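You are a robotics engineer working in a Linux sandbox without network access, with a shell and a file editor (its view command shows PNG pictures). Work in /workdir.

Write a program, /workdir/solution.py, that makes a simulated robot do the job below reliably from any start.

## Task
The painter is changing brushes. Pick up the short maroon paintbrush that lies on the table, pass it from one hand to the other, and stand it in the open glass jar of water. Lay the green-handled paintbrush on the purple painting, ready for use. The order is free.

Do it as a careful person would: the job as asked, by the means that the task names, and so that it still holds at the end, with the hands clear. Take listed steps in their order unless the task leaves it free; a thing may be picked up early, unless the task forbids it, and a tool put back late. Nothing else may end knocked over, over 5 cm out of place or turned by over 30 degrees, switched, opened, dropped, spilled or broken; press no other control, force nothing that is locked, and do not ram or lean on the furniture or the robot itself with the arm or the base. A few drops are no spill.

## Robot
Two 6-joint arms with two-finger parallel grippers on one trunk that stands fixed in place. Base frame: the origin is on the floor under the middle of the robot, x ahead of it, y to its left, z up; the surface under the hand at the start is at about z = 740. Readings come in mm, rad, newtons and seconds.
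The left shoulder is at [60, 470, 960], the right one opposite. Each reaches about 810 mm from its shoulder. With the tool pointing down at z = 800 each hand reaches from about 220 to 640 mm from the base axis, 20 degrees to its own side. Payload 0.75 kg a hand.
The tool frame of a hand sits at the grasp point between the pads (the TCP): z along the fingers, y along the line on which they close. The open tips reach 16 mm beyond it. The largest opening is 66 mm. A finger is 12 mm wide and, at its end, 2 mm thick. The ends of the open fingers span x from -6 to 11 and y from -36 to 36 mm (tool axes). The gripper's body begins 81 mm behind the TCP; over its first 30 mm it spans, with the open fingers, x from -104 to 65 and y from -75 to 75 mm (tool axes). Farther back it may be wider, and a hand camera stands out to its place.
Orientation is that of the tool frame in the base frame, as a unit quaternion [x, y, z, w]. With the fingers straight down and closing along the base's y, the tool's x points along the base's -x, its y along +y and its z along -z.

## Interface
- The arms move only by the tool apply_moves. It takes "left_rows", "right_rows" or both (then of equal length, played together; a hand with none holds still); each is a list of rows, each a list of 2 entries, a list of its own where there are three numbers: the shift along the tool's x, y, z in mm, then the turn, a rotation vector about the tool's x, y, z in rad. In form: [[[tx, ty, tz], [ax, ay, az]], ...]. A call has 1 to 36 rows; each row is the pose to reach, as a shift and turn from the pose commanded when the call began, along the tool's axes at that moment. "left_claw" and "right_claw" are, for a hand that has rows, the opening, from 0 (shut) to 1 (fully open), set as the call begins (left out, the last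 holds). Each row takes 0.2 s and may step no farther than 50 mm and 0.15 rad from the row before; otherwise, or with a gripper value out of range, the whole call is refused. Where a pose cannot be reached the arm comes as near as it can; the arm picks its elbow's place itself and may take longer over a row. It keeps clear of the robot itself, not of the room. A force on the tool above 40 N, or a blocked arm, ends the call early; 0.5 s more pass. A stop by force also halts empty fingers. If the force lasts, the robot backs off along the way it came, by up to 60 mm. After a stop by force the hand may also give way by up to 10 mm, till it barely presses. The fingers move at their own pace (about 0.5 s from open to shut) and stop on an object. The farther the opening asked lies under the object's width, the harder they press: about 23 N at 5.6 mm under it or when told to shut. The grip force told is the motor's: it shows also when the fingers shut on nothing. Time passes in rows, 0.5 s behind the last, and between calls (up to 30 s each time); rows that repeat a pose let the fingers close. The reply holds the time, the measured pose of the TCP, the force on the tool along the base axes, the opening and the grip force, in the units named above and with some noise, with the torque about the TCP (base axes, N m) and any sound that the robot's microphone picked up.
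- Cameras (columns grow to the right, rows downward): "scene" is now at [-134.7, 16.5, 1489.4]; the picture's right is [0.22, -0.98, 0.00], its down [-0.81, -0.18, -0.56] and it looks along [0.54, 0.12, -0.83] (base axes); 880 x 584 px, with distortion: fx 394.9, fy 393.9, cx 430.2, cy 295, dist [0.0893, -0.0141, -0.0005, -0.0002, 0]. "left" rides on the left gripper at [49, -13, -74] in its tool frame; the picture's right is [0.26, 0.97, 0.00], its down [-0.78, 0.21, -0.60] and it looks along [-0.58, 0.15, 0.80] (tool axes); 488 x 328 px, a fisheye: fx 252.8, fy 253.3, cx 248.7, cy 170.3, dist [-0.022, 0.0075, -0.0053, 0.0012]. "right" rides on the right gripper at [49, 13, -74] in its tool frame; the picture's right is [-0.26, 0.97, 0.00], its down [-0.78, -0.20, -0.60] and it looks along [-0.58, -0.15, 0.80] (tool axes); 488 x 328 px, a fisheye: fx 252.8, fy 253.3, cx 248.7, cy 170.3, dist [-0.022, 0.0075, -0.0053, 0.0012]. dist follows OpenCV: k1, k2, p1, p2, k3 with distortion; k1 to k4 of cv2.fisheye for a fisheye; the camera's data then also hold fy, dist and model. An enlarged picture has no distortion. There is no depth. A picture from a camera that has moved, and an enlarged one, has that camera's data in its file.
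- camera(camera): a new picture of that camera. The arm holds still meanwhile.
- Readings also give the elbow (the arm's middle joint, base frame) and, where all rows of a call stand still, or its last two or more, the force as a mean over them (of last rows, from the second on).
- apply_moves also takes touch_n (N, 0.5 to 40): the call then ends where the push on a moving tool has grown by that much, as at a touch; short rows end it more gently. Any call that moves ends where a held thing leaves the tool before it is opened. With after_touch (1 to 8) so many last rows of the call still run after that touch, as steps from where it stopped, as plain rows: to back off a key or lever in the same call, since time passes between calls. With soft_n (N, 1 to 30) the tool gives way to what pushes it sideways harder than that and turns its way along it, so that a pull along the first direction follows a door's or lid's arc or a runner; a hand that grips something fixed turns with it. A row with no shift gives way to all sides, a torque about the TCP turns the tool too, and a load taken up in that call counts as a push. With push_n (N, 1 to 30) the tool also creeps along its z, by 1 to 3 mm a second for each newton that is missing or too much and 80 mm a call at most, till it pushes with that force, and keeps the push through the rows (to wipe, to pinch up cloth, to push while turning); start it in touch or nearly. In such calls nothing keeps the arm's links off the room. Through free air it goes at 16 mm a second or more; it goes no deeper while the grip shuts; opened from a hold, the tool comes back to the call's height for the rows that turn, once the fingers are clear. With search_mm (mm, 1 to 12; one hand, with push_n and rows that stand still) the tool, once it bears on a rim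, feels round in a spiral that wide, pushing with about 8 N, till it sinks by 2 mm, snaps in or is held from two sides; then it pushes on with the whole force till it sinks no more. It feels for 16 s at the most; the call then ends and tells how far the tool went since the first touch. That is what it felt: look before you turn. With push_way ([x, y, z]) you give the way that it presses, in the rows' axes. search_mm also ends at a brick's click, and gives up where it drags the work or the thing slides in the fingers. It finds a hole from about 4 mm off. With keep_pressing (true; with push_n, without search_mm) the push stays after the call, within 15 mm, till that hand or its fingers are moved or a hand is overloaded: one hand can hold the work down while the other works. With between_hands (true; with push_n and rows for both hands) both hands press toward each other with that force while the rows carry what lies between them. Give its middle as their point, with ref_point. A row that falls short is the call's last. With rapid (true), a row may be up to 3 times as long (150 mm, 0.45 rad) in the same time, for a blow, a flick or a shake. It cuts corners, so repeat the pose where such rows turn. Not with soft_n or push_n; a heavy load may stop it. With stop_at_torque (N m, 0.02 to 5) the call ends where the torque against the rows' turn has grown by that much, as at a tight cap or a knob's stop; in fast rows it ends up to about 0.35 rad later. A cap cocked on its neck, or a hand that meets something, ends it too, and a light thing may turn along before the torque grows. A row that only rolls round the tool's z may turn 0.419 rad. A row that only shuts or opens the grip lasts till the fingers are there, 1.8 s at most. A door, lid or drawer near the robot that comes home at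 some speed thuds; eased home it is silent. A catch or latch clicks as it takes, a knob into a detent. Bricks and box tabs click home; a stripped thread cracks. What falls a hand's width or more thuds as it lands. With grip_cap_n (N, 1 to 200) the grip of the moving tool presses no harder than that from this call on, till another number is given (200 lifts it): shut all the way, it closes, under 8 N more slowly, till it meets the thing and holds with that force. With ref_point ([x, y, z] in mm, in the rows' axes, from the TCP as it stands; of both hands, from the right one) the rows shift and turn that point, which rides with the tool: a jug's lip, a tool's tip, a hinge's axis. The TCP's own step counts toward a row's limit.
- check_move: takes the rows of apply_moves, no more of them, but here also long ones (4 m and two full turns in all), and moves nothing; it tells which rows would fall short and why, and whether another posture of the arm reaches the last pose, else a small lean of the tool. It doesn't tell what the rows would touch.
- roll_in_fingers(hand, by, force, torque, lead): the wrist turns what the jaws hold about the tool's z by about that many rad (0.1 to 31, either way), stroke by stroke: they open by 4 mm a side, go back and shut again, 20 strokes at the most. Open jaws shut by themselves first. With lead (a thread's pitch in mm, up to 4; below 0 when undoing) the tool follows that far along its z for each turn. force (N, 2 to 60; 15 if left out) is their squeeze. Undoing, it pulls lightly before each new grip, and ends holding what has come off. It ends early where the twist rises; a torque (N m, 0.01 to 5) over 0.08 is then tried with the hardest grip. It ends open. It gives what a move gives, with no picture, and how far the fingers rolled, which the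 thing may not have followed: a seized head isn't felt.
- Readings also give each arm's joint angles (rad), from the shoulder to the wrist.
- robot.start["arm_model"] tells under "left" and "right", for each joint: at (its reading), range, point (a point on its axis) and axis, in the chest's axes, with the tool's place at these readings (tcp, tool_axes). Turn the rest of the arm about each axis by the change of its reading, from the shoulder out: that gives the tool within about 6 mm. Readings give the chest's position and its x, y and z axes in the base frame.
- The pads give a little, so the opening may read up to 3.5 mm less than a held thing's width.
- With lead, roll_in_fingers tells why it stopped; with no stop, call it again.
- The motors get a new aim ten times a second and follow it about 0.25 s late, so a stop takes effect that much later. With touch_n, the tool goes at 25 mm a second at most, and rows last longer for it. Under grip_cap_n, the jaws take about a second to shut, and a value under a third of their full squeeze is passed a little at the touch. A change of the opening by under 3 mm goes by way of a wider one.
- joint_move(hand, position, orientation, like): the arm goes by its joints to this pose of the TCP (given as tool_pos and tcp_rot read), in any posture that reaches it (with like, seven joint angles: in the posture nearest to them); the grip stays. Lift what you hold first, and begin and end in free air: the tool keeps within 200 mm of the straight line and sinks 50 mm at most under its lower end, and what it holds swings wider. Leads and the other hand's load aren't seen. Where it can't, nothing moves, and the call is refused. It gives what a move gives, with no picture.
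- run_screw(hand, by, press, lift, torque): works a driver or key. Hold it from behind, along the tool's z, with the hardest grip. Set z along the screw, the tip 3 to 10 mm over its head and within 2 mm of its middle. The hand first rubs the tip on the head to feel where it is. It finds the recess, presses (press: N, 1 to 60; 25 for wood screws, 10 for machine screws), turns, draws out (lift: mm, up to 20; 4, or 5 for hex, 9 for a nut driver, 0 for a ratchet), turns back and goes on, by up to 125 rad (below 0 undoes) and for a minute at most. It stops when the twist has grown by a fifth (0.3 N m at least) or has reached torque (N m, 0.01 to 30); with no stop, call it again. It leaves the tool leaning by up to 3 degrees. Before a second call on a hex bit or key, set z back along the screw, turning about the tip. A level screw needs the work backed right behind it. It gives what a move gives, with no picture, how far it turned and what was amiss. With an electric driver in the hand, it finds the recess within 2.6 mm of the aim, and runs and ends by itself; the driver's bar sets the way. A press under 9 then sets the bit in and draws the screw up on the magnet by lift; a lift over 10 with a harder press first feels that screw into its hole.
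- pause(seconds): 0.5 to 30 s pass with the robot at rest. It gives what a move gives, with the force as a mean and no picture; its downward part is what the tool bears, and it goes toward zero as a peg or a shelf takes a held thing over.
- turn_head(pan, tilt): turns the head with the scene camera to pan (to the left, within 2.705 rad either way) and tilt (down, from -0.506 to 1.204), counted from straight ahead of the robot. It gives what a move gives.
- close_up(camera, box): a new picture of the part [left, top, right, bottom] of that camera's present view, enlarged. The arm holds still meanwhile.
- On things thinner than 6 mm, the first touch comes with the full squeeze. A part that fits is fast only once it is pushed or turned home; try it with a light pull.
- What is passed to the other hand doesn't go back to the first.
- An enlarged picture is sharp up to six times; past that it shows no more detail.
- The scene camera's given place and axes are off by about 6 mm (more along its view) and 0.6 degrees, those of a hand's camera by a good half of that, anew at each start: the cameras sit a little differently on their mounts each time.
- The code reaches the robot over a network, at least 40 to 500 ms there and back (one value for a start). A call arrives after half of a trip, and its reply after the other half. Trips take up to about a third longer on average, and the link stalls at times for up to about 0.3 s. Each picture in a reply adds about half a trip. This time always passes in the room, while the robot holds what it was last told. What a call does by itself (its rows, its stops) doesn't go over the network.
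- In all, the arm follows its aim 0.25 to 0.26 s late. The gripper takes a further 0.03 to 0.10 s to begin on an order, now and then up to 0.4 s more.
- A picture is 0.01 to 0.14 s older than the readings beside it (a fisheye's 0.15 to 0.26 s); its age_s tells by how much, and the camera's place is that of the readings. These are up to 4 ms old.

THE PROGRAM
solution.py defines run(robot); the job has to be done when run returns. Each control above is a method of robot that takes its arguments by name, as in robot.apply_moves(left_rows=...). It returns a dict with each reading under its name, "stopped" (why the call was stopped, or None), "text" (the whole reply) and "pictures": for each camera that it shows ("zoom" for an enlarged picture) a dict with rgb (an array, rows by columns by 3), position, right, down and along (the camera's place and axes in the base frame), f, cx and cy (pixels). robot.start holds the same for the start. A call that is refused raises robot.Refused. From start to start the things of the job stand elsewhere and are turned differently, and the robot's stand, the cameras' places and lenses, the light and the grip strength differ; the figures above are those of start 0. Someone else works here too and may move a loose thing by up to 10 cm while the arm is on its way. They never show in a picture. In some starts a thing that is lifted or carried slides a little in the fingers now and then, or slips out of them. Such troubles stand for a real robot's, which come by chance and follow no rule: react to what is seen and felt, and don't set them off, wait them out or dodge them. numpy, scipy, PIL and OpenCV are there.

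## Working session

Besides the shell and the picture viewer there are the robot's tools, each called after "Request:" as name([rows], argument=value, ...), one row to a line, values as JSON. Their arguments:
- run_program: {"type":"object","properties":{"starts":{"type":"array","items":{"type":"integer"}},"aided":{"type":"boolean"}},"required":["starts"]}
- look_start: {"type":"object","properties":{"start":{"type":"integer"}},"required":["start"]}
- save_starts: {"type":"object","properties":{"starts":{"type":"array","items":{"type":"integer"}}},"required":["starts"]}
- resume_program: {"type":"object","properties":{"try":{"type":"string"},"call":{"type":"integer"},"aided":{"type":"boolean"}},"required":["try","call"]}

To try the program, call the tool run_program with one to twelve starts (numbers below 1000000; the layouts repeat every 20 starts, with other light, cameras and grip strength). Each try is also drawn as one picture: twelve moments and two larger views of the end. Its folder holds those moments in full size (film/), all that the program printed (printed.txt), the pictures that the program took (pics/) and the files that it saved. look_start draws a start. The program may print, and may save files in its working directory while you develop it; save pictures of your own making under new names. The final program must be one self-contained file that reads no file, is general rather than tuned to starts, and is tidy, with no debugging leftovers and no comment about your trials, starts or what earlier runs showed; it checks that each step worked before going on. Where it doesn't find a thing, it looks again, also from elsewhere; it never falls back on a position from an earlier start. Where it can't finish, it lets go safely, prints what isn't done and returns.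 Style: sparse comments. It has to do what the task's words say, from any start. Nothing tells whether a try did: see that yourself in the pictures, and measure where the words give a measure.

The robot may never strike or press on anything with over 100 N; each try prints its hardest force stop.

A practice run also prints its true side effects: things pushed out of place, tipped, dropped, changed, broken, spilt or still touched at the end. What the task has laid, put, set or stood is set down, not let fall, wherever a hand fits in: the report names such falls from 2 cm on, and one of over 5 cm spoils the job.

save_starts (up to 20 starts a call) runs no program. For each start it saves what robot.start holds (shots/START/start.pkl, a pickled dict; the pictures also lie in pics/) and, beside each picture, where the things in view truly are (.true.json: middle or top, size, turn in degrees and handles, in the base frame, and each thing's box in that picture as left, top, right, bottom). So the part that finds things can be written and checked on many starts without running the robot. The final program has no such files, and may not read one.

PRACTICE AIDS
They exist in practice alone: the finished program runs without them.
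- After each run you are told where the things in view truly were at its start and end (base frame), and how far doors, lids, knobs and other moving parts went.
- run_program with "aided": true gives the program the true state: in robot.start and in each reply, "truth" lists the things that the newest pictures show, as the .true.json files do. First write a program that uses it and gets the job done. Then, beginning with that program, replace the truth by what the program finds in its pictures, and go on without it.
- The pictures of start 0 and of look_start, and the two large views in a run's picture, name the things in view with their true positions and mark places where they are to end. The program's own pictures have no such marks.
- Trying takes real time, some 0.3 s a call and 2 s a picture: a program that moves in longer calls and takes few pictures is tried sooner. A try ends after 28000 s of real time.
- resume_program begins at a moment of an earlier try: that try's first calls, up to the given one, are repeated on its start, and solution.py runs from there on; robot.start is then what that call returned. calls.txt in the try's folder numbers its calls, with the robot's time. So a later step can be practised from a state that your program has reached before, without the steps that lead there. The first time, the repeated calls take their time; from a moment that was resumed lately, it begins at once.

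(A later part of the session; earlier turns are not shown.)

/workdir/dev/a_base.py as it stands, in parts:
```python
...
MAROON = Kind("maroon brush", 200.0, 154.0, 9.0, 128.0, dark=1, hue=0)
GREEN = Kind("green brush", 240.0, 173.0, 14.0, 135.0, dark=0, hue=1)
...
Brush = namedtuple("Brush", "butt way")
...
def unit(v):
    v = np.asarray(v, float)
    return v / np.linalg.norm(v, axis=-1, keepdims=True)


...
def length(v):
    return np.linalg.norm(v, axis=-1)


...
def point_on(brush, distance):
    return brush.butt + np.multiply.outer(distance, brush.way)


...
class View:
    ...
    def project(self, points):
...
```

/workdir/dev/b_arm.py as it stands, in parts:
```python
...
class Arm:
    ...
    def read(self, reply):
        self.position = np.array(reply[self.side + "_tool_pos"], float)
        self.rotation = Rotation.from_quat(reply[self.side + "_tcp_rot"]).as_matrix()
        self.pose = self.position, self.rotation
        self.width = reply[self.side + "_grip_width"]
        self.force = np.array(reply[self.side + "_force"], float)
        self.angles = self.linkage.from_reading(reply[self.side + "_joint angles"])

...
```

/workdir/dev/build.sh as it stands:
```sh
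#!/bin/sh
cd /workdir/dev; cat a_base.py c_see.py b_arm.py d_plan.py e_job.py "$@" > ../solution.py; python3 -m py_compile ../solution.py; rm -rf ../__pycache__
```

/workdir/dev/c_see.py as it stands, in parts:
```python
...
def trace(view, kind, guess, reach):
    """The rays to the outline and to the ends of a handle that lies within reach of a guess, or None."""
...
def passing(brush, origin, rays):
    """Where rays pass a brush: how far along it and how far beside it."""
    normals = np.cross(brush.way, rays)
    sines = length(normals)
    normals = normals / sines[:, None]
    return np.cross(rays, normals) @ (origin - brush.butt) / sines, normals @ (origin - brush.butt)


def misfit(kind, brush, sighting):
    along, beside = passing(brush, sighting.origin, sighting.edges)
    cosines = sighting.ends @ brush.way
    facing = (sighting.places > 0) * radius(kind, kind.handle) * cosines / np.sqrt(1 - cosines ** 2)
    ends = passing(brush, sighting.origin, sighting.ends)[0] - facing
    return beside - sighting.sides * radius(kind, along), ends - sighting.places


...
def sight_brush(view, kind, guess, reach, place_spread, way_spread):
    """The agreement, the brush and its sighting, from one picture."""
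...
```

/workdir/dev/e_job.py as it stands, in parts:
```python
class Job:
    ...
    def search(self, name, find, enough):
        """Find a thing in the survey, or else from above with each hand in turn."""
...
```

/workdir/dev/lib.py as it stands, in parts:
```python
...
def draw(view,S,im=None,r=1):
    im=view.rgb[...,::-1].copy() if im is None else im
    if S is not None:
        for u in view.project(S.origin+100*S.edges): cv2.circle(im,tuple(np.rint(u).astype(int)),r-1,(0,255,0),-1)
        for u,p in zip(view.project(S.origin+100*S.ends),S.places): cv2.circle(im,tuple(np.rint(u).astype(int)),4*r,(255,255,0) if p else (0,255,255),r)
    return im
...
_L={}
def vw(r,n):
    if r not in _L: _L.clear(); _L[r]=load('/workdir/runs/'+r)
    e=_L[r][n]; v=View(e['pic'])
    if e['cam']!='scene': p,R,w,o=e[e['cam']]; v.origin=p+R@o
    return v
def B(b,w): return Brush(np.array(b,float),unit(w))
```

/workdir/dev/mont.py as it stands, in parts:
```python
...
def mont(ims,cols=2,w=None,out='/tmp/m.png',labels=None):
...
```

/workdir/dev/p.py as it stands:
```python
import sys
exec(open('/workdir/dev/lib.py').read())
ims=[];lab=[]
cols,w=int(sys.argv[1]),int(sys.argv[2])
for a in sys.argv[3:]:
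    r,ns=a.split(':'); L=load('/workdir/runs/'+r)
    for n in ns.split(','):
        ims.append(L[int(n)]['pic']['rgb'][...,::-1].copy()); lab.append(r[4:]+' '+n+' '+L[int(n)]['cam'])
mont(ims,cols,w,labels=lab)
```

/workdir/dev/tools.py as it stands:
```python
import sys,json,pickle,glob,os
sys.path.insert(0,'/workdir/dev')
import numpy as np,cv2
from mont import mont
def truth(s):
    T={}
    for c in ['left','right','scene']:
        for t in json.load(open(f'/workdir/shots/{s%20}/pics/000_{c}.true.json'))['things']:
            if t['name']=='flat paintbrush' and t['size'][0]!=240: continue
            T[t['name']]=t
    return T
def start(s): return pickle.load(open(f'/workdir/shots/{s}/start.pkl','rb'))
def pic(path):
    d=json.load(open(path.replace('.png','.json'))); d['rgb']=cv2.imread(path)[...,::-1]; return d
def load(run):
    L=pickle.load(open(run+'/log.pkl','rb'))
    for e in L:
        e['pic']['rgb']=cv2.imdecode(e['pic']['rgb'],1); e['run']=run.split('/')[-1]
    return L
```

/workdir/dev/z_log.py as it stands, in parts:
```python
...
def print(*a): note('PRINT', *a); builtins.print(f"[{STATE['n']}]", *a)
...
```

View /tmp/m.png

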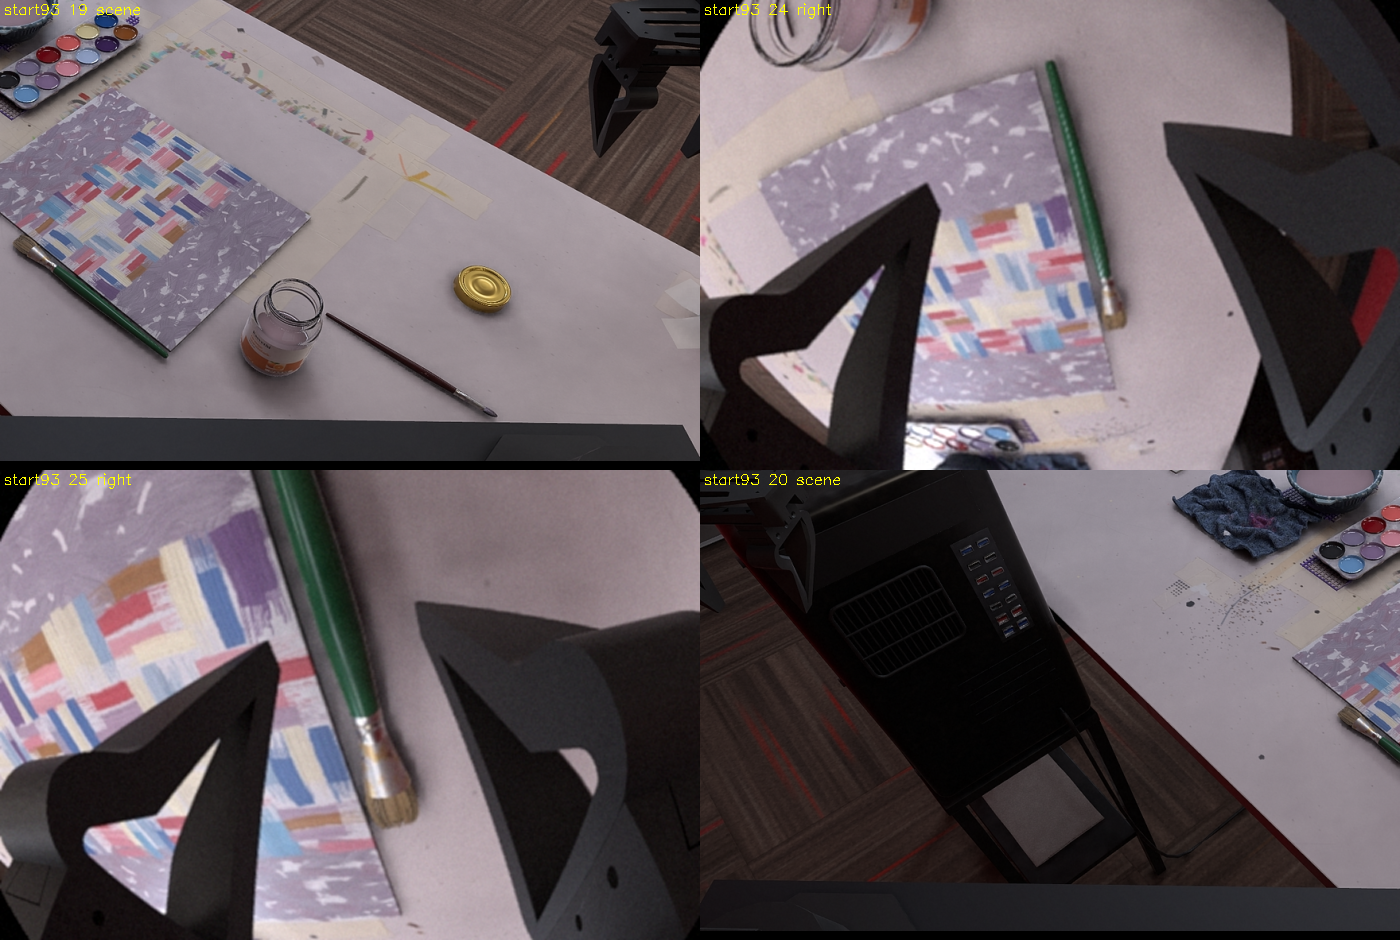

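```bash
cd /workdir; grep -n "TEXT" runs/018_start93/out.txt | cut -c1-900; ls runs/018_start93 runs/018_start93/film; sed -n 250,260p runs/018_start93/calls.txt | cut -c1-400; cat dev/z_log.py; python3 dev/p.py 2 700 018_start93:45,46,48,18
```

```text
188:[255 471s] TEXT apply_moves ['stopped in row 12 (left hand): the force on the tool passed its limit at 40 N (the readings are from after the stop); the commanded pose is now the measured one']
runs/018_start93:
calls.txt
film
film.png
log.pkl
out.txt
pics
printed.txt
solution.py

runs/018_start93/film:
00_0s.png
01_36s.png
02_70s.png
03_96s.png
04_154s.png
05_219s.png
06_293s.png
07_377s.png
08_486s.png
09_568s.png
10_668s.png
11_741s.png
250 450.3 s pause
251 450.5 s camera
252 461.6 s apply_moves
253 462.9 s pause
254 463.2 s camera
255 470.9 s apply_moves
256 472.1 s pause
257 474.3 s apply_moves
258 476.0 s apply_moves
259 477.2 s pause
260 480.4 s apply_moves


import builtins, functools, pickle, time, traceback
np.set_printoptions(precision=1, suppress=True, linewidth=250)
LOG, PICS, STATE = [], [], dict(n=0, t=0, job=None)
def note(*a): LOG.append(f"[{STATE['n']} {STATE['t']:.0f}s] " + ' '.join(map(str, a)))
def print(*a): note('PRINT', *a); builtins.print(f"[{STATE['n']}]", *a)
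def show(x):
    if isinstance(x, Brush): return f"B({x.butt},{100*x.way})"
    if isinstance(x, Sighting): return f"S({len(x.edges)},{x.places})"
    if isinstance(x, Painting): return f"P({x.centre},{100*x.axes[0]})"
    if isinstance(x, Kind): return x.name[0]
    if isinstance(x, Arm): return x.side
    if isinstance(x, View): return f"pic{getattr(x,'number','')}"
    if isinstance(x, (Job, Mosaic, Surroundings)): return ''
    if isinstance(x, np.ndarray): return f"x{100*x[:,0]}z{100*x[:,2]}" if x.shape == (3, 3) else str(x)
    if isinstance(x, (tuple, list)): return '(' + ' '.join(map(show, x[:6])) + ')'
    return f"{x:.2f}" if isinstance(x, (float, np.floating)) else str(x)[:30]
DEPTH = [0]
def spy(f, name, quiet=False):
    @functools.wraps(f)
    def g(*a, **k):
        if name.startswith('Job'): note('>', name, *map(show, a[1:]))
        DEPTH[0] += quiet; t = time.process_time()
        try: r = f(*a, **k)
        finally: DEPTH[0] -= quiet
        if DEPTH[0] == 0:
            if name.startswith('Arm'):
                s = a[0]; note(name, s.side, 'at', s.position, 'lag', s.position - s.aim[0], 'w', s.width, 'F', s.force, 'q', s.angles[3:], '' if r is None else r, show(s.held) if 'hold' in name else '')
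            elif r is not None: note(name, *[show(x) for x in a if isinstance(x, (View, Kind))], '->', show(r[:1] if name == 'plan_grasps' else r), f'{time.process_time()-t:.1f}s')
        return r
    return g
for _n in 'find_jar find_painting find_lying sight_brush find_mount plan_grasps plan_handover plan_viewpoint plan_lean'.split():
    globals()[_n] = spy(globals()[_n], _n, True)
for _n in 'steer travel feel_down set_fingers check_hold let_go park'.split(): setattr(Arm, _n, spy(getattr(Arm, _n), 'Arm.' + _n))
for _n in 'survey fetch lay put_aside hand_over stand_in_jar sight_over_jar recover green_lies_on_painting maroon_stands_in_jar'.split():
    setattr(Job, _n, spy(getattr(Job, _n), 'Job.' + _n))
_init = View.__init__
def _numbered(self, picture): _init(self, picture); self.number = len(PICS) - 1
View.__init__ = _numbered
class Tap:
    def __init__(s, r): s.r = r; s.start = r.start; s.Refused = r.Refused
    def __getattr__(s, n):
        def f(**k):
            rep = getattr(s.r, n)(**k); STATE['n'] += 1; STATE['t'] = rep.get('time') or STATE['t']
            if 'head pan' in rep['text']:
                x = [l for l in rep['text'].split('head pan')[1].split('\n')[1:] if not l.startswith('stops so far')]
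                if x: note('TEXT', n, x)
            if n in ('camera', 'close_up'):
                p = next(iter(rep['pictures'].values())); job = STATE['job']
                PICS.append(dict(tag=str(len(PICS)), n=STATE['n'], cam=k['camera'], pic=dict(p, rgb=cv2.imencode('.png', p['rgb'])[1]),
                                 **{a.side: (*a.pose, a.width, a.lens.origin) for a in job.arms}))
            return rep
        return f
def run(robot):
    LOG.clear(); PICS.clear(); STATE.update(n=0, t=0)
    try:
        STATE['job'] = Job(Tap(robot)); STATE['job'].run()
    finally:
        note('cpu', time.process_time())
        open('out.txt', 'w').write('\n'.join(LOG) + '\n'); pickle.dump(PICS, open('log.pkl', 'wb'))
```

View /tmp/m.png

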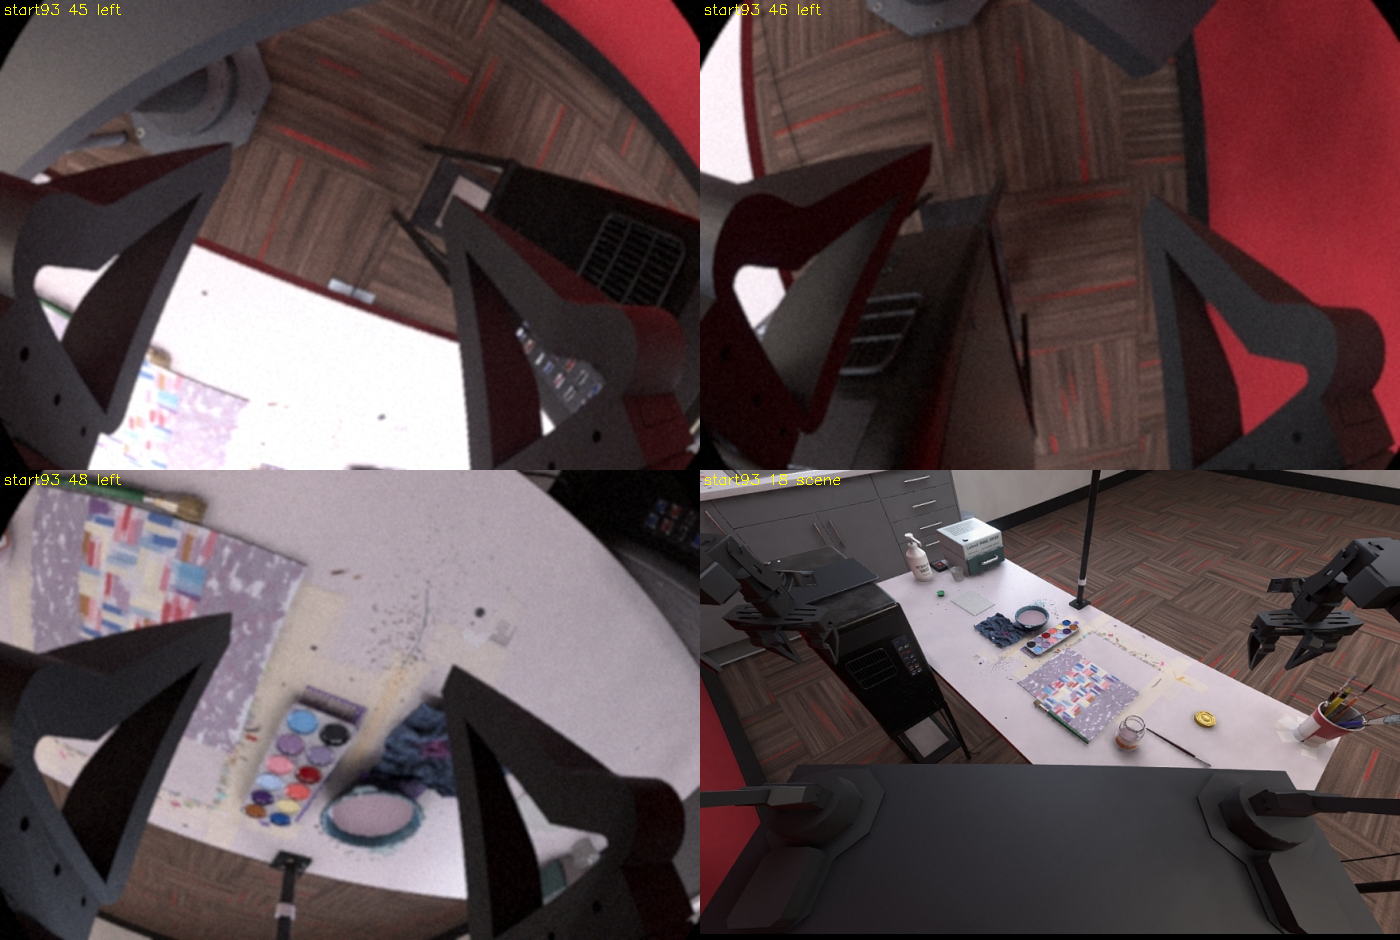

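```bash
cd /workdir; cat > /tmp/a.py <<'E'
exec(open('/workdir/dev/lib.py').read())
v=vw('018_start93',18)
def ray(v,px):
    f=lambda d: v.project(v.origin+ (np.r_[d,1]@v.axes)*100)-px
    d=least_squares(f,[0.,0.]).x
    return unit(np.r_[d,1]@v.axes)
im=v.rgb[40:400,0:400,::-1]; im=np.clip((im/255.)**0.5*255,0,255).astype(np.uint8)
cv2.imwrite('/tmp/m.png',cv2.resize(im,None,fx=3,fy=3,interpolation=cv2.INTER_CUBIC))
for name,px in dict(foot=(337,361),foot2=(262,368),top=(247,163)).items():
    r=ray(v,np.array(px,float))
    print(name,[ (v.origin+r*(z-v.origin[2])/r[2]).round() for z in (0,740,900,1000,1050,1100)])
E
python3 /tmp/a.py; python3 -c "
import json,glob
for f in glob.glob('/workdir/shots/13/pics/*scene*.true.json'):
    d=json.load(open(f)); d=d if isinstance(d,list) else d.get('things',d)
    for t in d: print({k:t[k] for k in t if k in ('name','centre','top','size','yaw')})
"
```

```text
foot [array([613., 446.,   0.]), array([245., 225., 740.]), array([166., 177., 900.]), array([ 116.,  148., 1000.]), array([  91.,  133., 1050.]), array([  67.,  118., 1100.])]
foot2 [array([581., 784.,   0.]), array([229., 396., 740.]), array([153., 312., 900.]), array([ 106.,  259., 1000.]), array([  82.,  233., 1050.]), array([  58.,  207., 1100.])]
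top [array([2256., 1377.,    0.]), array([1075.,  695.,  740.]), array([819., 547., 900.]), array([ 660.,  455., 1000.]), array([ 580.,  409., 1050.]), array([ 500.,  363., 1100.])]
{'name': 'short maroon paintbrush', 'centre': [289.0, -414.0, 744.0], 'size': [200.0, 9.0, 9.0], 'yaw': -130.0}
{'name': 'brush jar', 'top': [305.0, -266.0, 744.0], 'size': [49.0, 49.0], 'yaw': -116.0}
{'name': 'flat paintbrush', 'centre': [613.0, 241.0, 747.0], 'size': [240.0, 22.0, 14.0], 'yaw': 29.0}
{'name': 'painted canvas panel', 'centre': [523.0, -127.0, 742.0], 'size': [283.0, 349.0, 4.0], 'yaw': 135.0}
{'name': 'glass jar', 'centre': [305.0, -266.0, 791.0], 'size': [72.0, 72.0, 103.0], 'yaw': -116.0}
{'name': 'lid', 'centre': [389.0, -530.0, 747.0], 'size': [61.0, 61.0, 14.0], 'yaw': 135.0}
{'name': 'flat paintbrush', 'centre': [344.0, -778.0, 832.0], 'size': [185.0, 15.0, 11.0], 'yaw': 56.0}
{'name': 'flat paintbrush', 'centre': [370.0, -791.0, 853.0], 'size': [222.0, 13.0, 8.0], 'yaw': -1.0}
{'name': 'round paintbrush', 'centre': [322.0, -774.0, 834.0], 'size': [185.0, 7.0, 7.0], 'yaw': 109.0}
{'name': 'sky blue paint pot', 'centre': [714.0, 21.0, 751.0], 'size': [38.0, 38.0, 15.0], 'yaw': 71.0}
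{'name': 'flat paintbrush', 'centre': [298.0, -790.0, 864.0], 'size': [270.0, 24.0, 14.0], 'yaw': 159.0}
```

View /tmp/m.png

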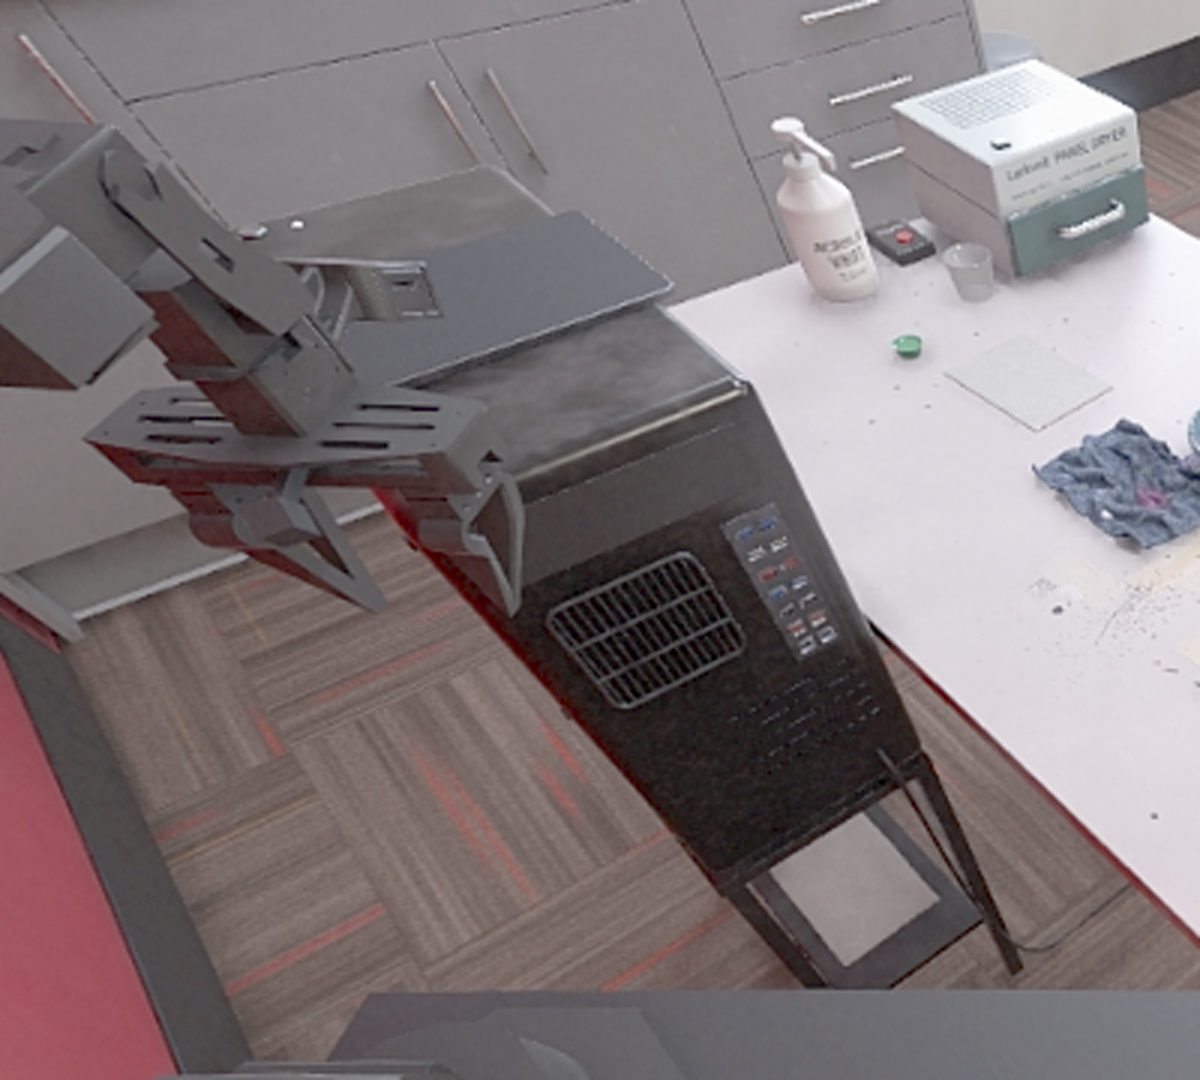

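```bash
cd /workdir; cat runs/017_start93/printed.txt | cut -c1-600; grep -n -E "camera|close_up|joint_move|turn_head" runs/017_start93/calls.txt | tail -60 | awk '{printf "%s %s %s | ", $1,$2,$4}'; echo; ls runs/017_start93/pics | grep png | tail -50 | tr '\n' ' '; ls runs/017_start93/film
```

```text
Setback: the brush does not come over the jar's mouth
Setback: the left arm was stopped: stopped in row 5 (left hand): the force on the tool passed its limit at 40 N (the readings are from after the stop); the commanded pose is now the measured one
Done: the green brush is lying on the painting.
Done: the maroon brush is standing in the jar.
3:3 6.7 joint_move | 6:6 11.5 joint_move | 7:7 12.8 turn_head | 8:8 13.1 camera | 9:9 13.4 close_up | 10:10 13.8 close_up | 13:13 26.1 close_up | 14:14 26.6 camera | 23:23 39.6 camera | 43:43 65.2 camera | 44:44 65.7 close_up | 47:47 74.8 close_up | 48:48 75.4 camera | 70:70 110.9 joint_move | 71:71 112.2 turn_head | 72:72 112.4 camera | 73:73 112.8 close_up | 74:74 113.1 close_up | 77:77 132.5 close_up | 78:78 132.9 camera | 85:85 145.3 camera | 92:92 153.1 camera | 111:111 176.0 camera | 112:112 176.5 close_up | 117:117 192.6 camera | 121:121 203.8 camera | 125:125 209.2 close_up | 131:131 216.0 close_up | 141:141 238.4 joint_move | 144:144 241.2 camera | 145:145 241.6 close_up | 150:150 253.9 camera | 157:157 265.3 close_up | 158:158 265.8 close_up | 166:166 275.7 close_up | 167:167 276.3 close_up | 175:175 286.1 close_up | 176:176 286.7 close_up | 184:184 296.0 close_up | 185:185 296.6 close_up | 201:201 320.0 joint_move | 204:204 322.7 camera | 205:205 323.1 close_up | 212:212 331.9 camera | 213:213 332.3 close_up | 218:218 339.6 camera | 225:225 350.9 close_up | 226:226 351.5 close_up | 234:234 362.7 close_up | 235:235 363.3 close_up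 | 261:261 403.4 joint_move | 267:267 415.8 joint_move | 268:268 417.1 turn_head | 269:269 417.3 camera | 270:270 417.7 close_up | 271:271 418.1 close_up | 272:272 428.9 close_up | 
000_left.png 000_right.png 000_scene.png 010_scene.png 011_zoom.png 012_zoom.png 016_zoom.png 017_left.png 028_left.png 053_left.png 054_zoom.png 058_zoom.png 059_left.png 089_scene.png 090_zoom.png 091_zoom.png 095_zoom.png 096_right.png 104_right.png 112_right.png 134_right.png 135_zoom.png 142_right.png 147_left.png 151_zoom.png 158_zoom.png 173_left.png 174_zoom.png 180_left.png 187_zoom.png 188_zoom.png 197_zoom.png 198_zoom.png 207_zoom.png 208_zoom.png 216_zoom.png 217_zoom.png 238_left.png 239_zoom.png 246_left.png 247_zoom.png 253_left.png 260_zoom.png 261_zoom.png 270_zoom.png 271_zoom.png 308_scene.png 309_zoom.png 310_zoom.png 311_zoom.png 00_0s.png
01_25s.png
02_47s.png
03_73s.png
04_97s.png
05_131s.png
06_154s.png
07_192s.png
08_240s.png
09_299s.png
10_373s.png
11_429s.png
```

```bash
cd /workdir; sed -n 144,160p runs/017_start93/calls.txt | tr '\n' '|'; echo; sed -n 200,220p runs/017_start93/calls.txt | tr '\n' '|'; cat > /tmp/a.py <<'E'
exec(open('/workdir/dev/lib.py').read())
import json
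names=['187_zoom','197_zoom','207_zoom','216_zoom','260_zoom','188_zoom','198_zoom','208_zoom','217_zoom','261_zoom']
ims=[]
for n in names:
    im=cv2.imread(f'/workdir/runs/017_start93/pics/{n}.png'); s=400/max(im.shape[:2]); im=cv2.resize(im,None,fx=s,fy=s)
    c=np.zeros((400,400,3),np.uint8); c[:im.shape[0],:im.shape[1]]=im; ims.append(c)
mont(ims,5,300,labels=names)
for n in ['180_left','238_left','246_left','253_left']:
    j=json.load(open(f'/workdir/runs/017_start93/pics/{n}.json')); print(n,{k:np.round(j[k],2).tolist() for k in ('position','along')})
E
python3 /tmp/a.py
```

```text
144 241.2 s camera|145 241.6 s close_up|146 245.4 s apply_moves|147 246.6 s pause|148 252.3 s apply_moves|149 253.5 s pause|150 253.9 s camera|151 258.4 s apply_moves|152 259.8 s pause|153 261.3 s apply_moves|154 262.5 s pause|155 263.8 s pause|156 265.0 s pause|157 265.3 s close_up|158 265.8 s close_up|159 267.7 s apply_moves|160 268.9 s pause|
200 319.0 s pause|201 320.0 s joint_move|202 321.2 s pause|203 322.4 s pause|204 322.7 s camera|205 323.1 s close_up|206 325.1 s apply_moves|207 326.3 s pause|208 327.9 s apply_moves|209 329.1 s pause|210 330.4 s pause|211 331.6 s pause|212 331.9 s camera|213 332.3 s close_up|214 334.5 s apply_moves|215 335.8 s pause|216 338.1 s apply_moves|217 339.4 s pause|218 339.6 s camera|219 344.2 s apply_moves|220 345.4 s pause|180_left {'position': [256.4, -165.0, 1006.2], 'along': [0.45, -0.86, 0.23]}
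238_left {'position': [261.9, -160.5, 1016.8], 'along': [0.48, -0.87, 0.08]}
246_left {'position': [256.5, -154.8, 1014.2], 'along': [0.47, -0.88, 0.09]}
253_left {'position': [252.7, -150.5, 1002.7], 'along': [0.45, -0.87, 0.22]}
```

View /tmp/m.png

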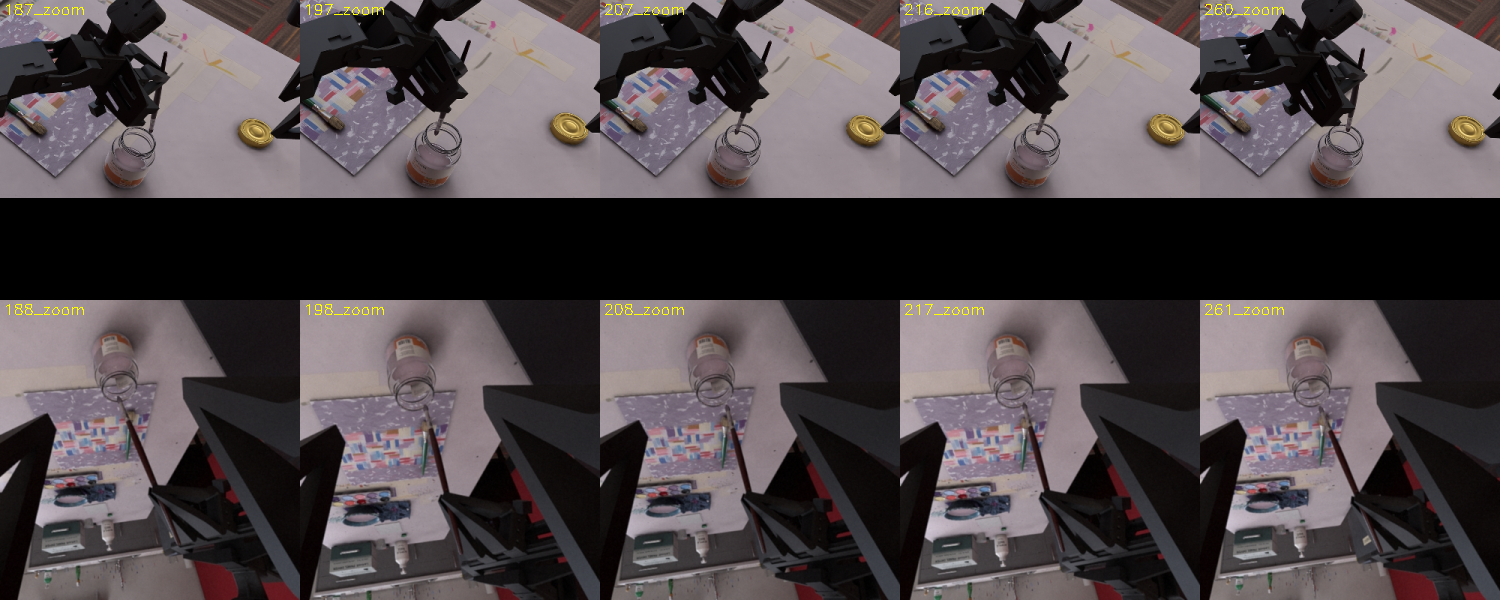

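```bash
cd /workdir; cat > solution.py <<'E'
def run(robot):
    print("\n".join(l for l in robot.start["text"].split("\n") if not l.startswith(("right","chest"))))
E
```

```text
(no output)
```

Request:
resume_program(try="017_start93", call=203)

```text
start 93: the program ran to its end; ended at 323 s after 0 calls; force stops 0; side effects: task brush is still touched; picture: runs/019_start93/film.png
truly, at the start (base frame, mm): short maroon paintbrush middle [289.0, -414.0, 744.0], turned -130.0 degrees; brush jar top [305.0, -266.0, 744.0], turned -116.0 degrees; flat paintbrush middle [613.0, 241.0, 747.0], turned 28.0 degrees; painted canvas panel middle [523.0, -127.0, 742.0], turned 135.0 degrees; glass jar middle [305.0, -266.0, 791.0], turned -116.0 degrees; lid middle [389.0, -530.0, 747.0], turned 135.0 degrees
truly, at the end (base frame, mm): short maroon paintbrush middle [303.0, -246.0, 965.0], turned -99.0 degrees; brush jar top [305.0, -266.0, 744.0], turned -116.0 degrees; flat paintbrush middle [464.0, -43.0, 751.0], turned -134.0 degrees; painted canvas panel middle [514.0, -119.0, 742.0], turned 135.0 degrees; glass jar middle [305.0, -266.0, 791.0], turned -116.0 degrees; lid middle [389.0, -530.0, 747.0], turned 135.0 degrees; flat paintbrush middle [298.0, -790.0, 864.0], turned 159.0 degrees; round paintbrush middle [322.0, -774.0, 834.0], turned 109.0 degrees; flat paintbrush middle [370.0, -791.0, 853.0], turned -1.0 degrees; flat paintbrush middle [344.0, -778.0, 832.0], turned 56.0 degrees; flat paintbrush middle [303.0, -810.0, 827.0], turned 174.0 degrees; long maroon paintbrush middle [302.0, -840.0, 880.0], turned -143.0 degrees; flat paintbrush middle [360.0, -804.0, 827.0], turned -29.0 degrees; flat paintbrush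 middle [309.0, -820.0, 823.0], turned -162.0 degrees; round paintbrush middle [352.0, -828.0, 835.0], turned -38.0 degrees
time: 322.4
left_tool_pos: [304.4, -238.5, 1019.9]
left_tcp_rot: [0.496, 0.715, -0.293, 0.396]
left_force: [4.5, -12.7, 0.1]
left_mean force: [4.33, -13.58, 0.32]
left_torque: [0.13, 0.03, 0.05]
left_grip_width: 5.3
left_grasp_force: 32.5
left_joint angles: [1.237, 0.97, 0.0, 0.457, 0.005, 0.684, 0.023]
left_elbow: [152.0, 204.1, 1079.9]
head pan, tilt: [0.0, 0.92]
```

Request:
resume_program(try="017_start93", call=206)

```text
start 93: the program ran to its end; ended at 325 s after 0 calls; force stops 0; side effects: task brush is still touched; picture: runs/020_start93/film.png
truly, at the start (base frame, mm): short maroon paintbrush middle [289.0, -414.0, 744.0], turned -130.0 degrees; brush jar top [305.0, -266.0, 744.0], turned -116.0 degrees; flat paintbrush middle [613.0, 241.0, 747.0], turned 28.0 degrees; painted canvas panel middle [523.0, -127.0, 742.0], turned 135.0 degrees; glass jar middle [305.0, -266.0, 791.0], turned -116.0 degrees; lid middle [389.0, -530.0, 747.0], turned 135.0 degrees
truly, at the end (base frame, mm): short maroon paintbrush middle [301.0, -238.0, 985.0], turned -101.0 degrees; flat paintbrush middle [464.0, -43.0, 751.0], turned -134.0 degrees; painted canvas panel middle [514.0, -119.0, 742.0], turned 135.0 degrees; glass jar middle [305.0, -266.0, 791.0], turned -116.0 degrees; lid middle [389.0, -530.0, 747.0], turned 135.0 degrees; flat paintbrush middle [298.0, -790.0, 864.0], turned 159.0 degrees; round paintbrush middle [322.0, -774.0, 834.0], turned 109.0 degrees; flat paintbrush middle [370.0, -791.0, 853.0], turned -1.0 degrees; flat paintbrush middle [344.0, -778.0, 832.0], turned 56.0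 degrees; flat paintbrush middle [303.0, -810.0, 827.0], turned 174.0 degrees; long maroon paintbrush middle [302.0, -840.0, 880.0], turned -143.0 degrees; flat paintbrush middle [360.0, -804.0, 827.0], turned -29.0 degrees; flat paintbrush middle [309.0, -820.0, 823.0], turned -162.0 degrees; round paintbrush middle [352.0, -828.0, 835.0], turned -38.0 degrees
time: 325.1
left_tool_pos: [302.1, -231.0, 1039.7]
left_tcp_rot: [0.496, 0.716, -0.292, 0.395]
left_force: [12.2, -34.7, 3.0]
left_torque: [-0.35, -0.14, 0.03]
left_grip_width: 5.3
left_grasp_force: 32.8
left_joint angles: [1.237, 0.922, 0.0, 0.483, 0.005, 0.71, 0.023]
left_elbow: [150.0, 210.2, 1093.8]
left joints allow a turn about the tool's z of: [2.967, -2.967]
head pan, tilt: [0.0, 0.92]
```

```bash
cd /workdir; sh dev/build.sh; md5sum solution.py
```

```text
b9095b2d4cb07fea6dcfd4557e0539f7  solution.py
```

```bash
cd /workdir; cat > /tmp/a.py <<'E'
exec(open('/workdir/dev/lib.py').read())
v=vw('018_start93',25); exp=B([288.4,-129.7,750.1],[69.1,72.3,0])
ims=[]
S=trace(v,GREEN,exp,28); ims.append(draw(v,S))
s,b,S=sight_brush(v,GREEN,exp,28,[15,15,2],[.1,.1,.03]); print(s,b); ims.append(draw(v,S))
be,en=misfit(GREEN,b,S); al=passing(b,S.origin,S.edges)[0]
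for side in(-1,1): m=S.sides==side; print(side,al[m][::4],be[m][::4])
print(en)
v=vw('018_start93',19); exp=B([288.4,-129.7,747],[69.1,72.3,0])
s,b,S=sight_brush(v,GREEN,exp,12,[40,40,.4],[.3,.3,.005]); print(s,b,S.places)
im=draw(v,S); u=v.project(point_on(exp,100)).astype(int); ims.append(im[max(u[1]-110,0):u[1]+110,max(u[0]-165,0):max(u[0]-165,0)+330])
mont(ims,2,750)
E
python3 /tmp/a.py
```

```text
0.1905500037750517 Brush(butt=array([ 291. , -147.6,  754. ]), way=array([ 0.6,  0.8, -0. ]))
-1 [100.4 106.4 112.3 118.2 124.2 130.1 136.  141.9 147.8 153.6 159.5 165.3 172.5] [ 0.1 -0.1 -0.6 -1.3 -1.5 -2.1 -2.5 -3.3 -3.8 -4.7 -5.4 -6.3 -0.1]
1 [102.7 108.6 114.5 120.3 126.3 132.3 138.3 144.3 150.3 156.4 162.4 168.4 174.5] [ 7.1  6.5  5.7  2.4  1.9  1.4  1.   0.7  0.5  0.  -0.5  3.2  2.3]
[-0.1]
0.2019903257141889 Brush(butt=array([ 287.4, -146.6,  747. ]), way=array([ 0.7,  0.7, -0. ])) [  0. 173.]
```

View /tmp/m.png

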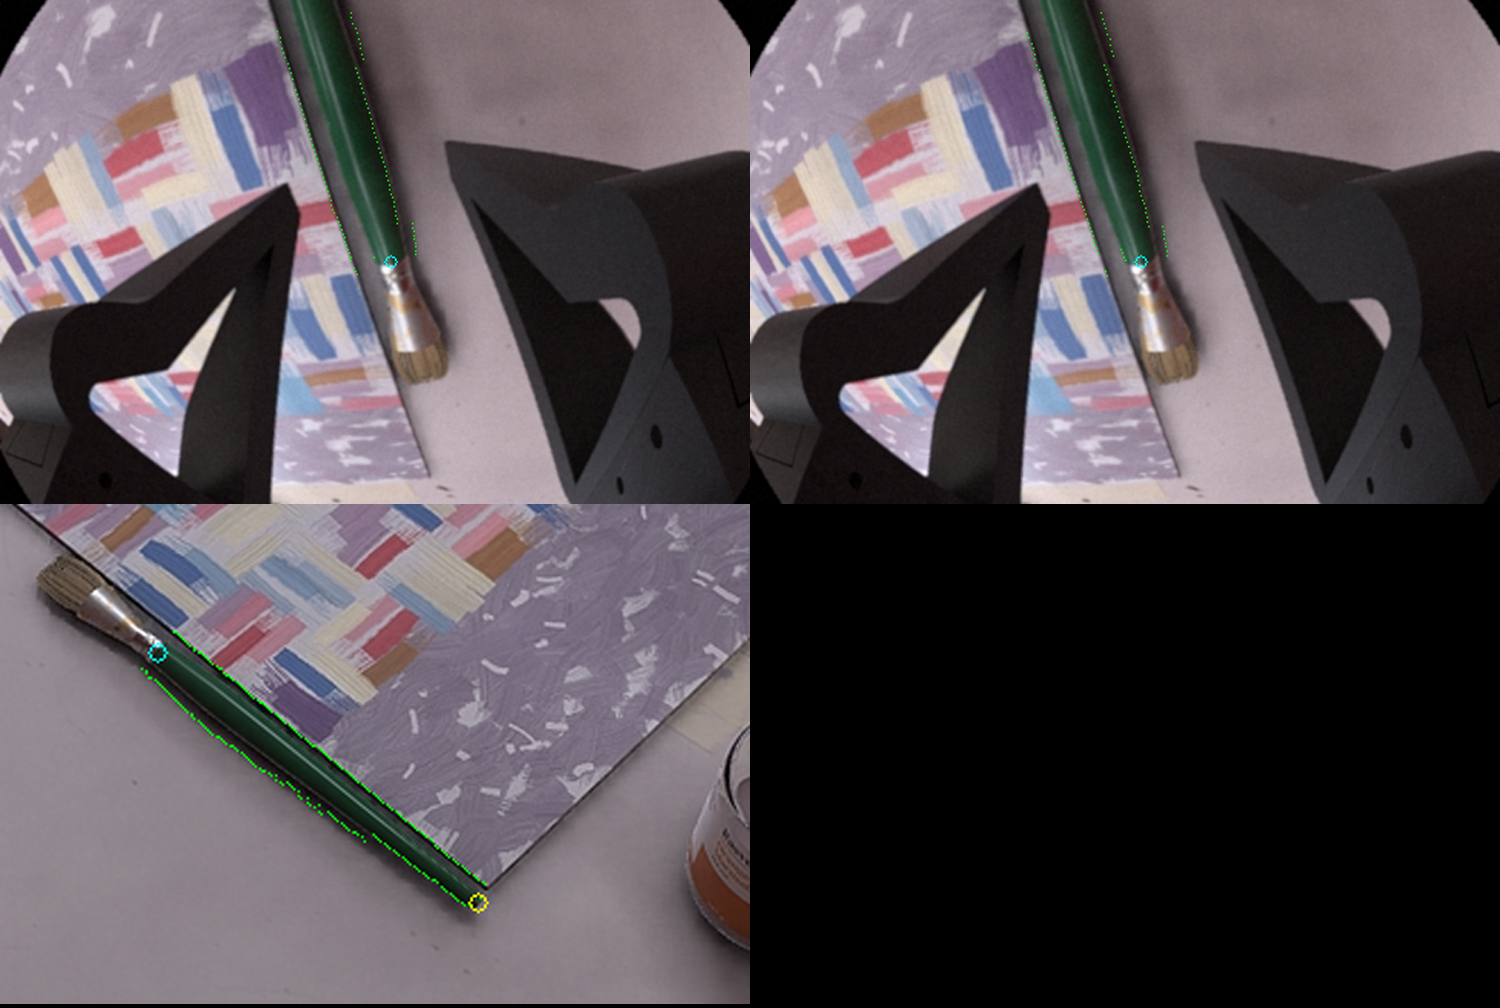

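```bash
cd /workdir; nproc; ls runs/*/log.pkl | wc -l; ls runs/*/out.txt | cut -d/ -f2 | cut -c1-3 | uniq -c | tr '\n' ' '; cat > dev/regress.py <<'E'
import re,sys,pickle,multiprocessing as mp
exec(open('/workdir/dev/lib.py').read())
cv2.setNumThreads(1)
runs=sorted(p.split('/')[-2] for p in glob.glob('/workdir/runs/*/out.txt') if p.split('/')[-2]>='010')
def one(r):
    out={}
    for l in open(f'/workdir/runs/{r}/out.txt'):
        m=re.search(r'(sight_brush|find_lying) pic(\d+) ([gm]) -> \(([\d.]+) B\(\[(.*?)\],\[(.*?)\]',l)
        if not m or float(m[4])<0.17: continue
        k=GREEN if m[3]=='g' else MAROON
        g=B(np.array(m[5].split(),float),np.array(m[6].split(),float))
        v=vw(r,int(m[2])); e=_L[r][int(m[2])]
        s,b,S=sight_brush(v,k,g,12,8,0.06)
        cls=(m[3],e['cam']=='scene',v.fisheye,'find' if m[1][0]=='f' else ('held' if e['cam']!='scene' and e[e['cam']][2]<20 else 'sight'))
        out[r,int(m[2])]=(cls,s,b,v.origin)
    return out
with mp.Pool(4) as p: res={k:v for o in p.map(one,runs,1) for k,v in o.items()}
res={k:(c,s,None if b is None else tuple(b),o) for k,(c,s,b,o) in res.items()}
pickle.dump(res,open(f'/tmp/reg_{sys.argv[1]}.pkl','wb'))
base=pickle.load(open('/tmp/reg_base.pkl','rb'))
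for c in sorted({v[0] for v in res.values()}):
    ks=[k for k in res if res[k][0]==c and k in base]
    a=np.array([base[k][1] for k in ks]); b=np.array([res[k][1] for k in ks])
    d=np.array([length(point_on(Brush(*base[k][2]),100)-point_on(Brush(*res[k][2]),100)) if base[k][2] and res[k][2] else 0 for k in ks])
    w=np.argsort(b-a)[:2]
    print(c,len(ks),'old',(100*np.percentile(a,[0,5,25,50])).round(),'new',(100*np.percentile(b,[0,5,25,50])).round(),'shift',np.percentile(d,[50,95,100]),[(ks[i],round(a[i],2),round(b[i],2)) for i in w])
print([(k,round(res[k][1],2)) for k in res if k[0]=='018_start93' and k[1] in(25,33,41,54,47)])
E
time python3 dev/regress.py base | cut -c1-120
```

```text
2
75
     10 007       3 009      12 010      12 011      12 012      10 013      12 014       1 018 ('g', False, True, 'find') 86 old [39. 84. 90. 96.] new [39. 84. 90. 96.] shift [0. 0. 0.] [(('010_start40', 4), np.floa
('g', False, True, 'held') 142 old [23. 28. 36. 43.] new [23. 28. 36. 43.] shift [0. 0. 0.] [(('010_start40', 7), np.flo
('g', False, True, 'sight') 153 old [26. 36. 45. 49.] new [26. 36. 45. 49.] shift [0. 0. 0.] [(('010_start40', 5), np.fl
('g', True, False, 'find') 70 old [20. 38. 57. 64.] new [20. 38. 57. 64.] shift [0. 0. 0.] [(('010_start40', 14), np.flo
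('m', False, False, 'sight') 287 old [36. 59. 64. 69.] new [36. 59. 64. 69.] shift [0. 0. 0.] [(('010_start40', 23), np.
('m', False, True, 'find') 140 old [ 0. 16. 64. 72.] new [ 0. 16. 64. 72.] shift [0. 0. 0.] [(('010_start40', 16), np.fl
('m', False, True, 'held') 245 old [ 0. 24. 38. 50.] new [ 0. 24. 38. 50.] shift [0. 0. 0.] [(('010_start40', 19), np.fl
('m', False, True, 'sight') 196 old [28. 46. 58. 68.] new [28. 46. 58. 68.] shift [0. 0. 0.] [(('010_start40', 17), np.f
('m', True, False, 'sight') 200 old [ 9. 53. 70. 80.] new [ 9. 53. 70. 80.] shift [0. 0. 0.] [(('010_start40', 29), np.f
[(('018_start93', 25), np.float64(0.26)), (('018_start93', 33), np.float64(0.26)), (('018_start93', 41), np.float64(0.27
real	1m33.540s
user	3m0.476s
sys	0m1.854s
```

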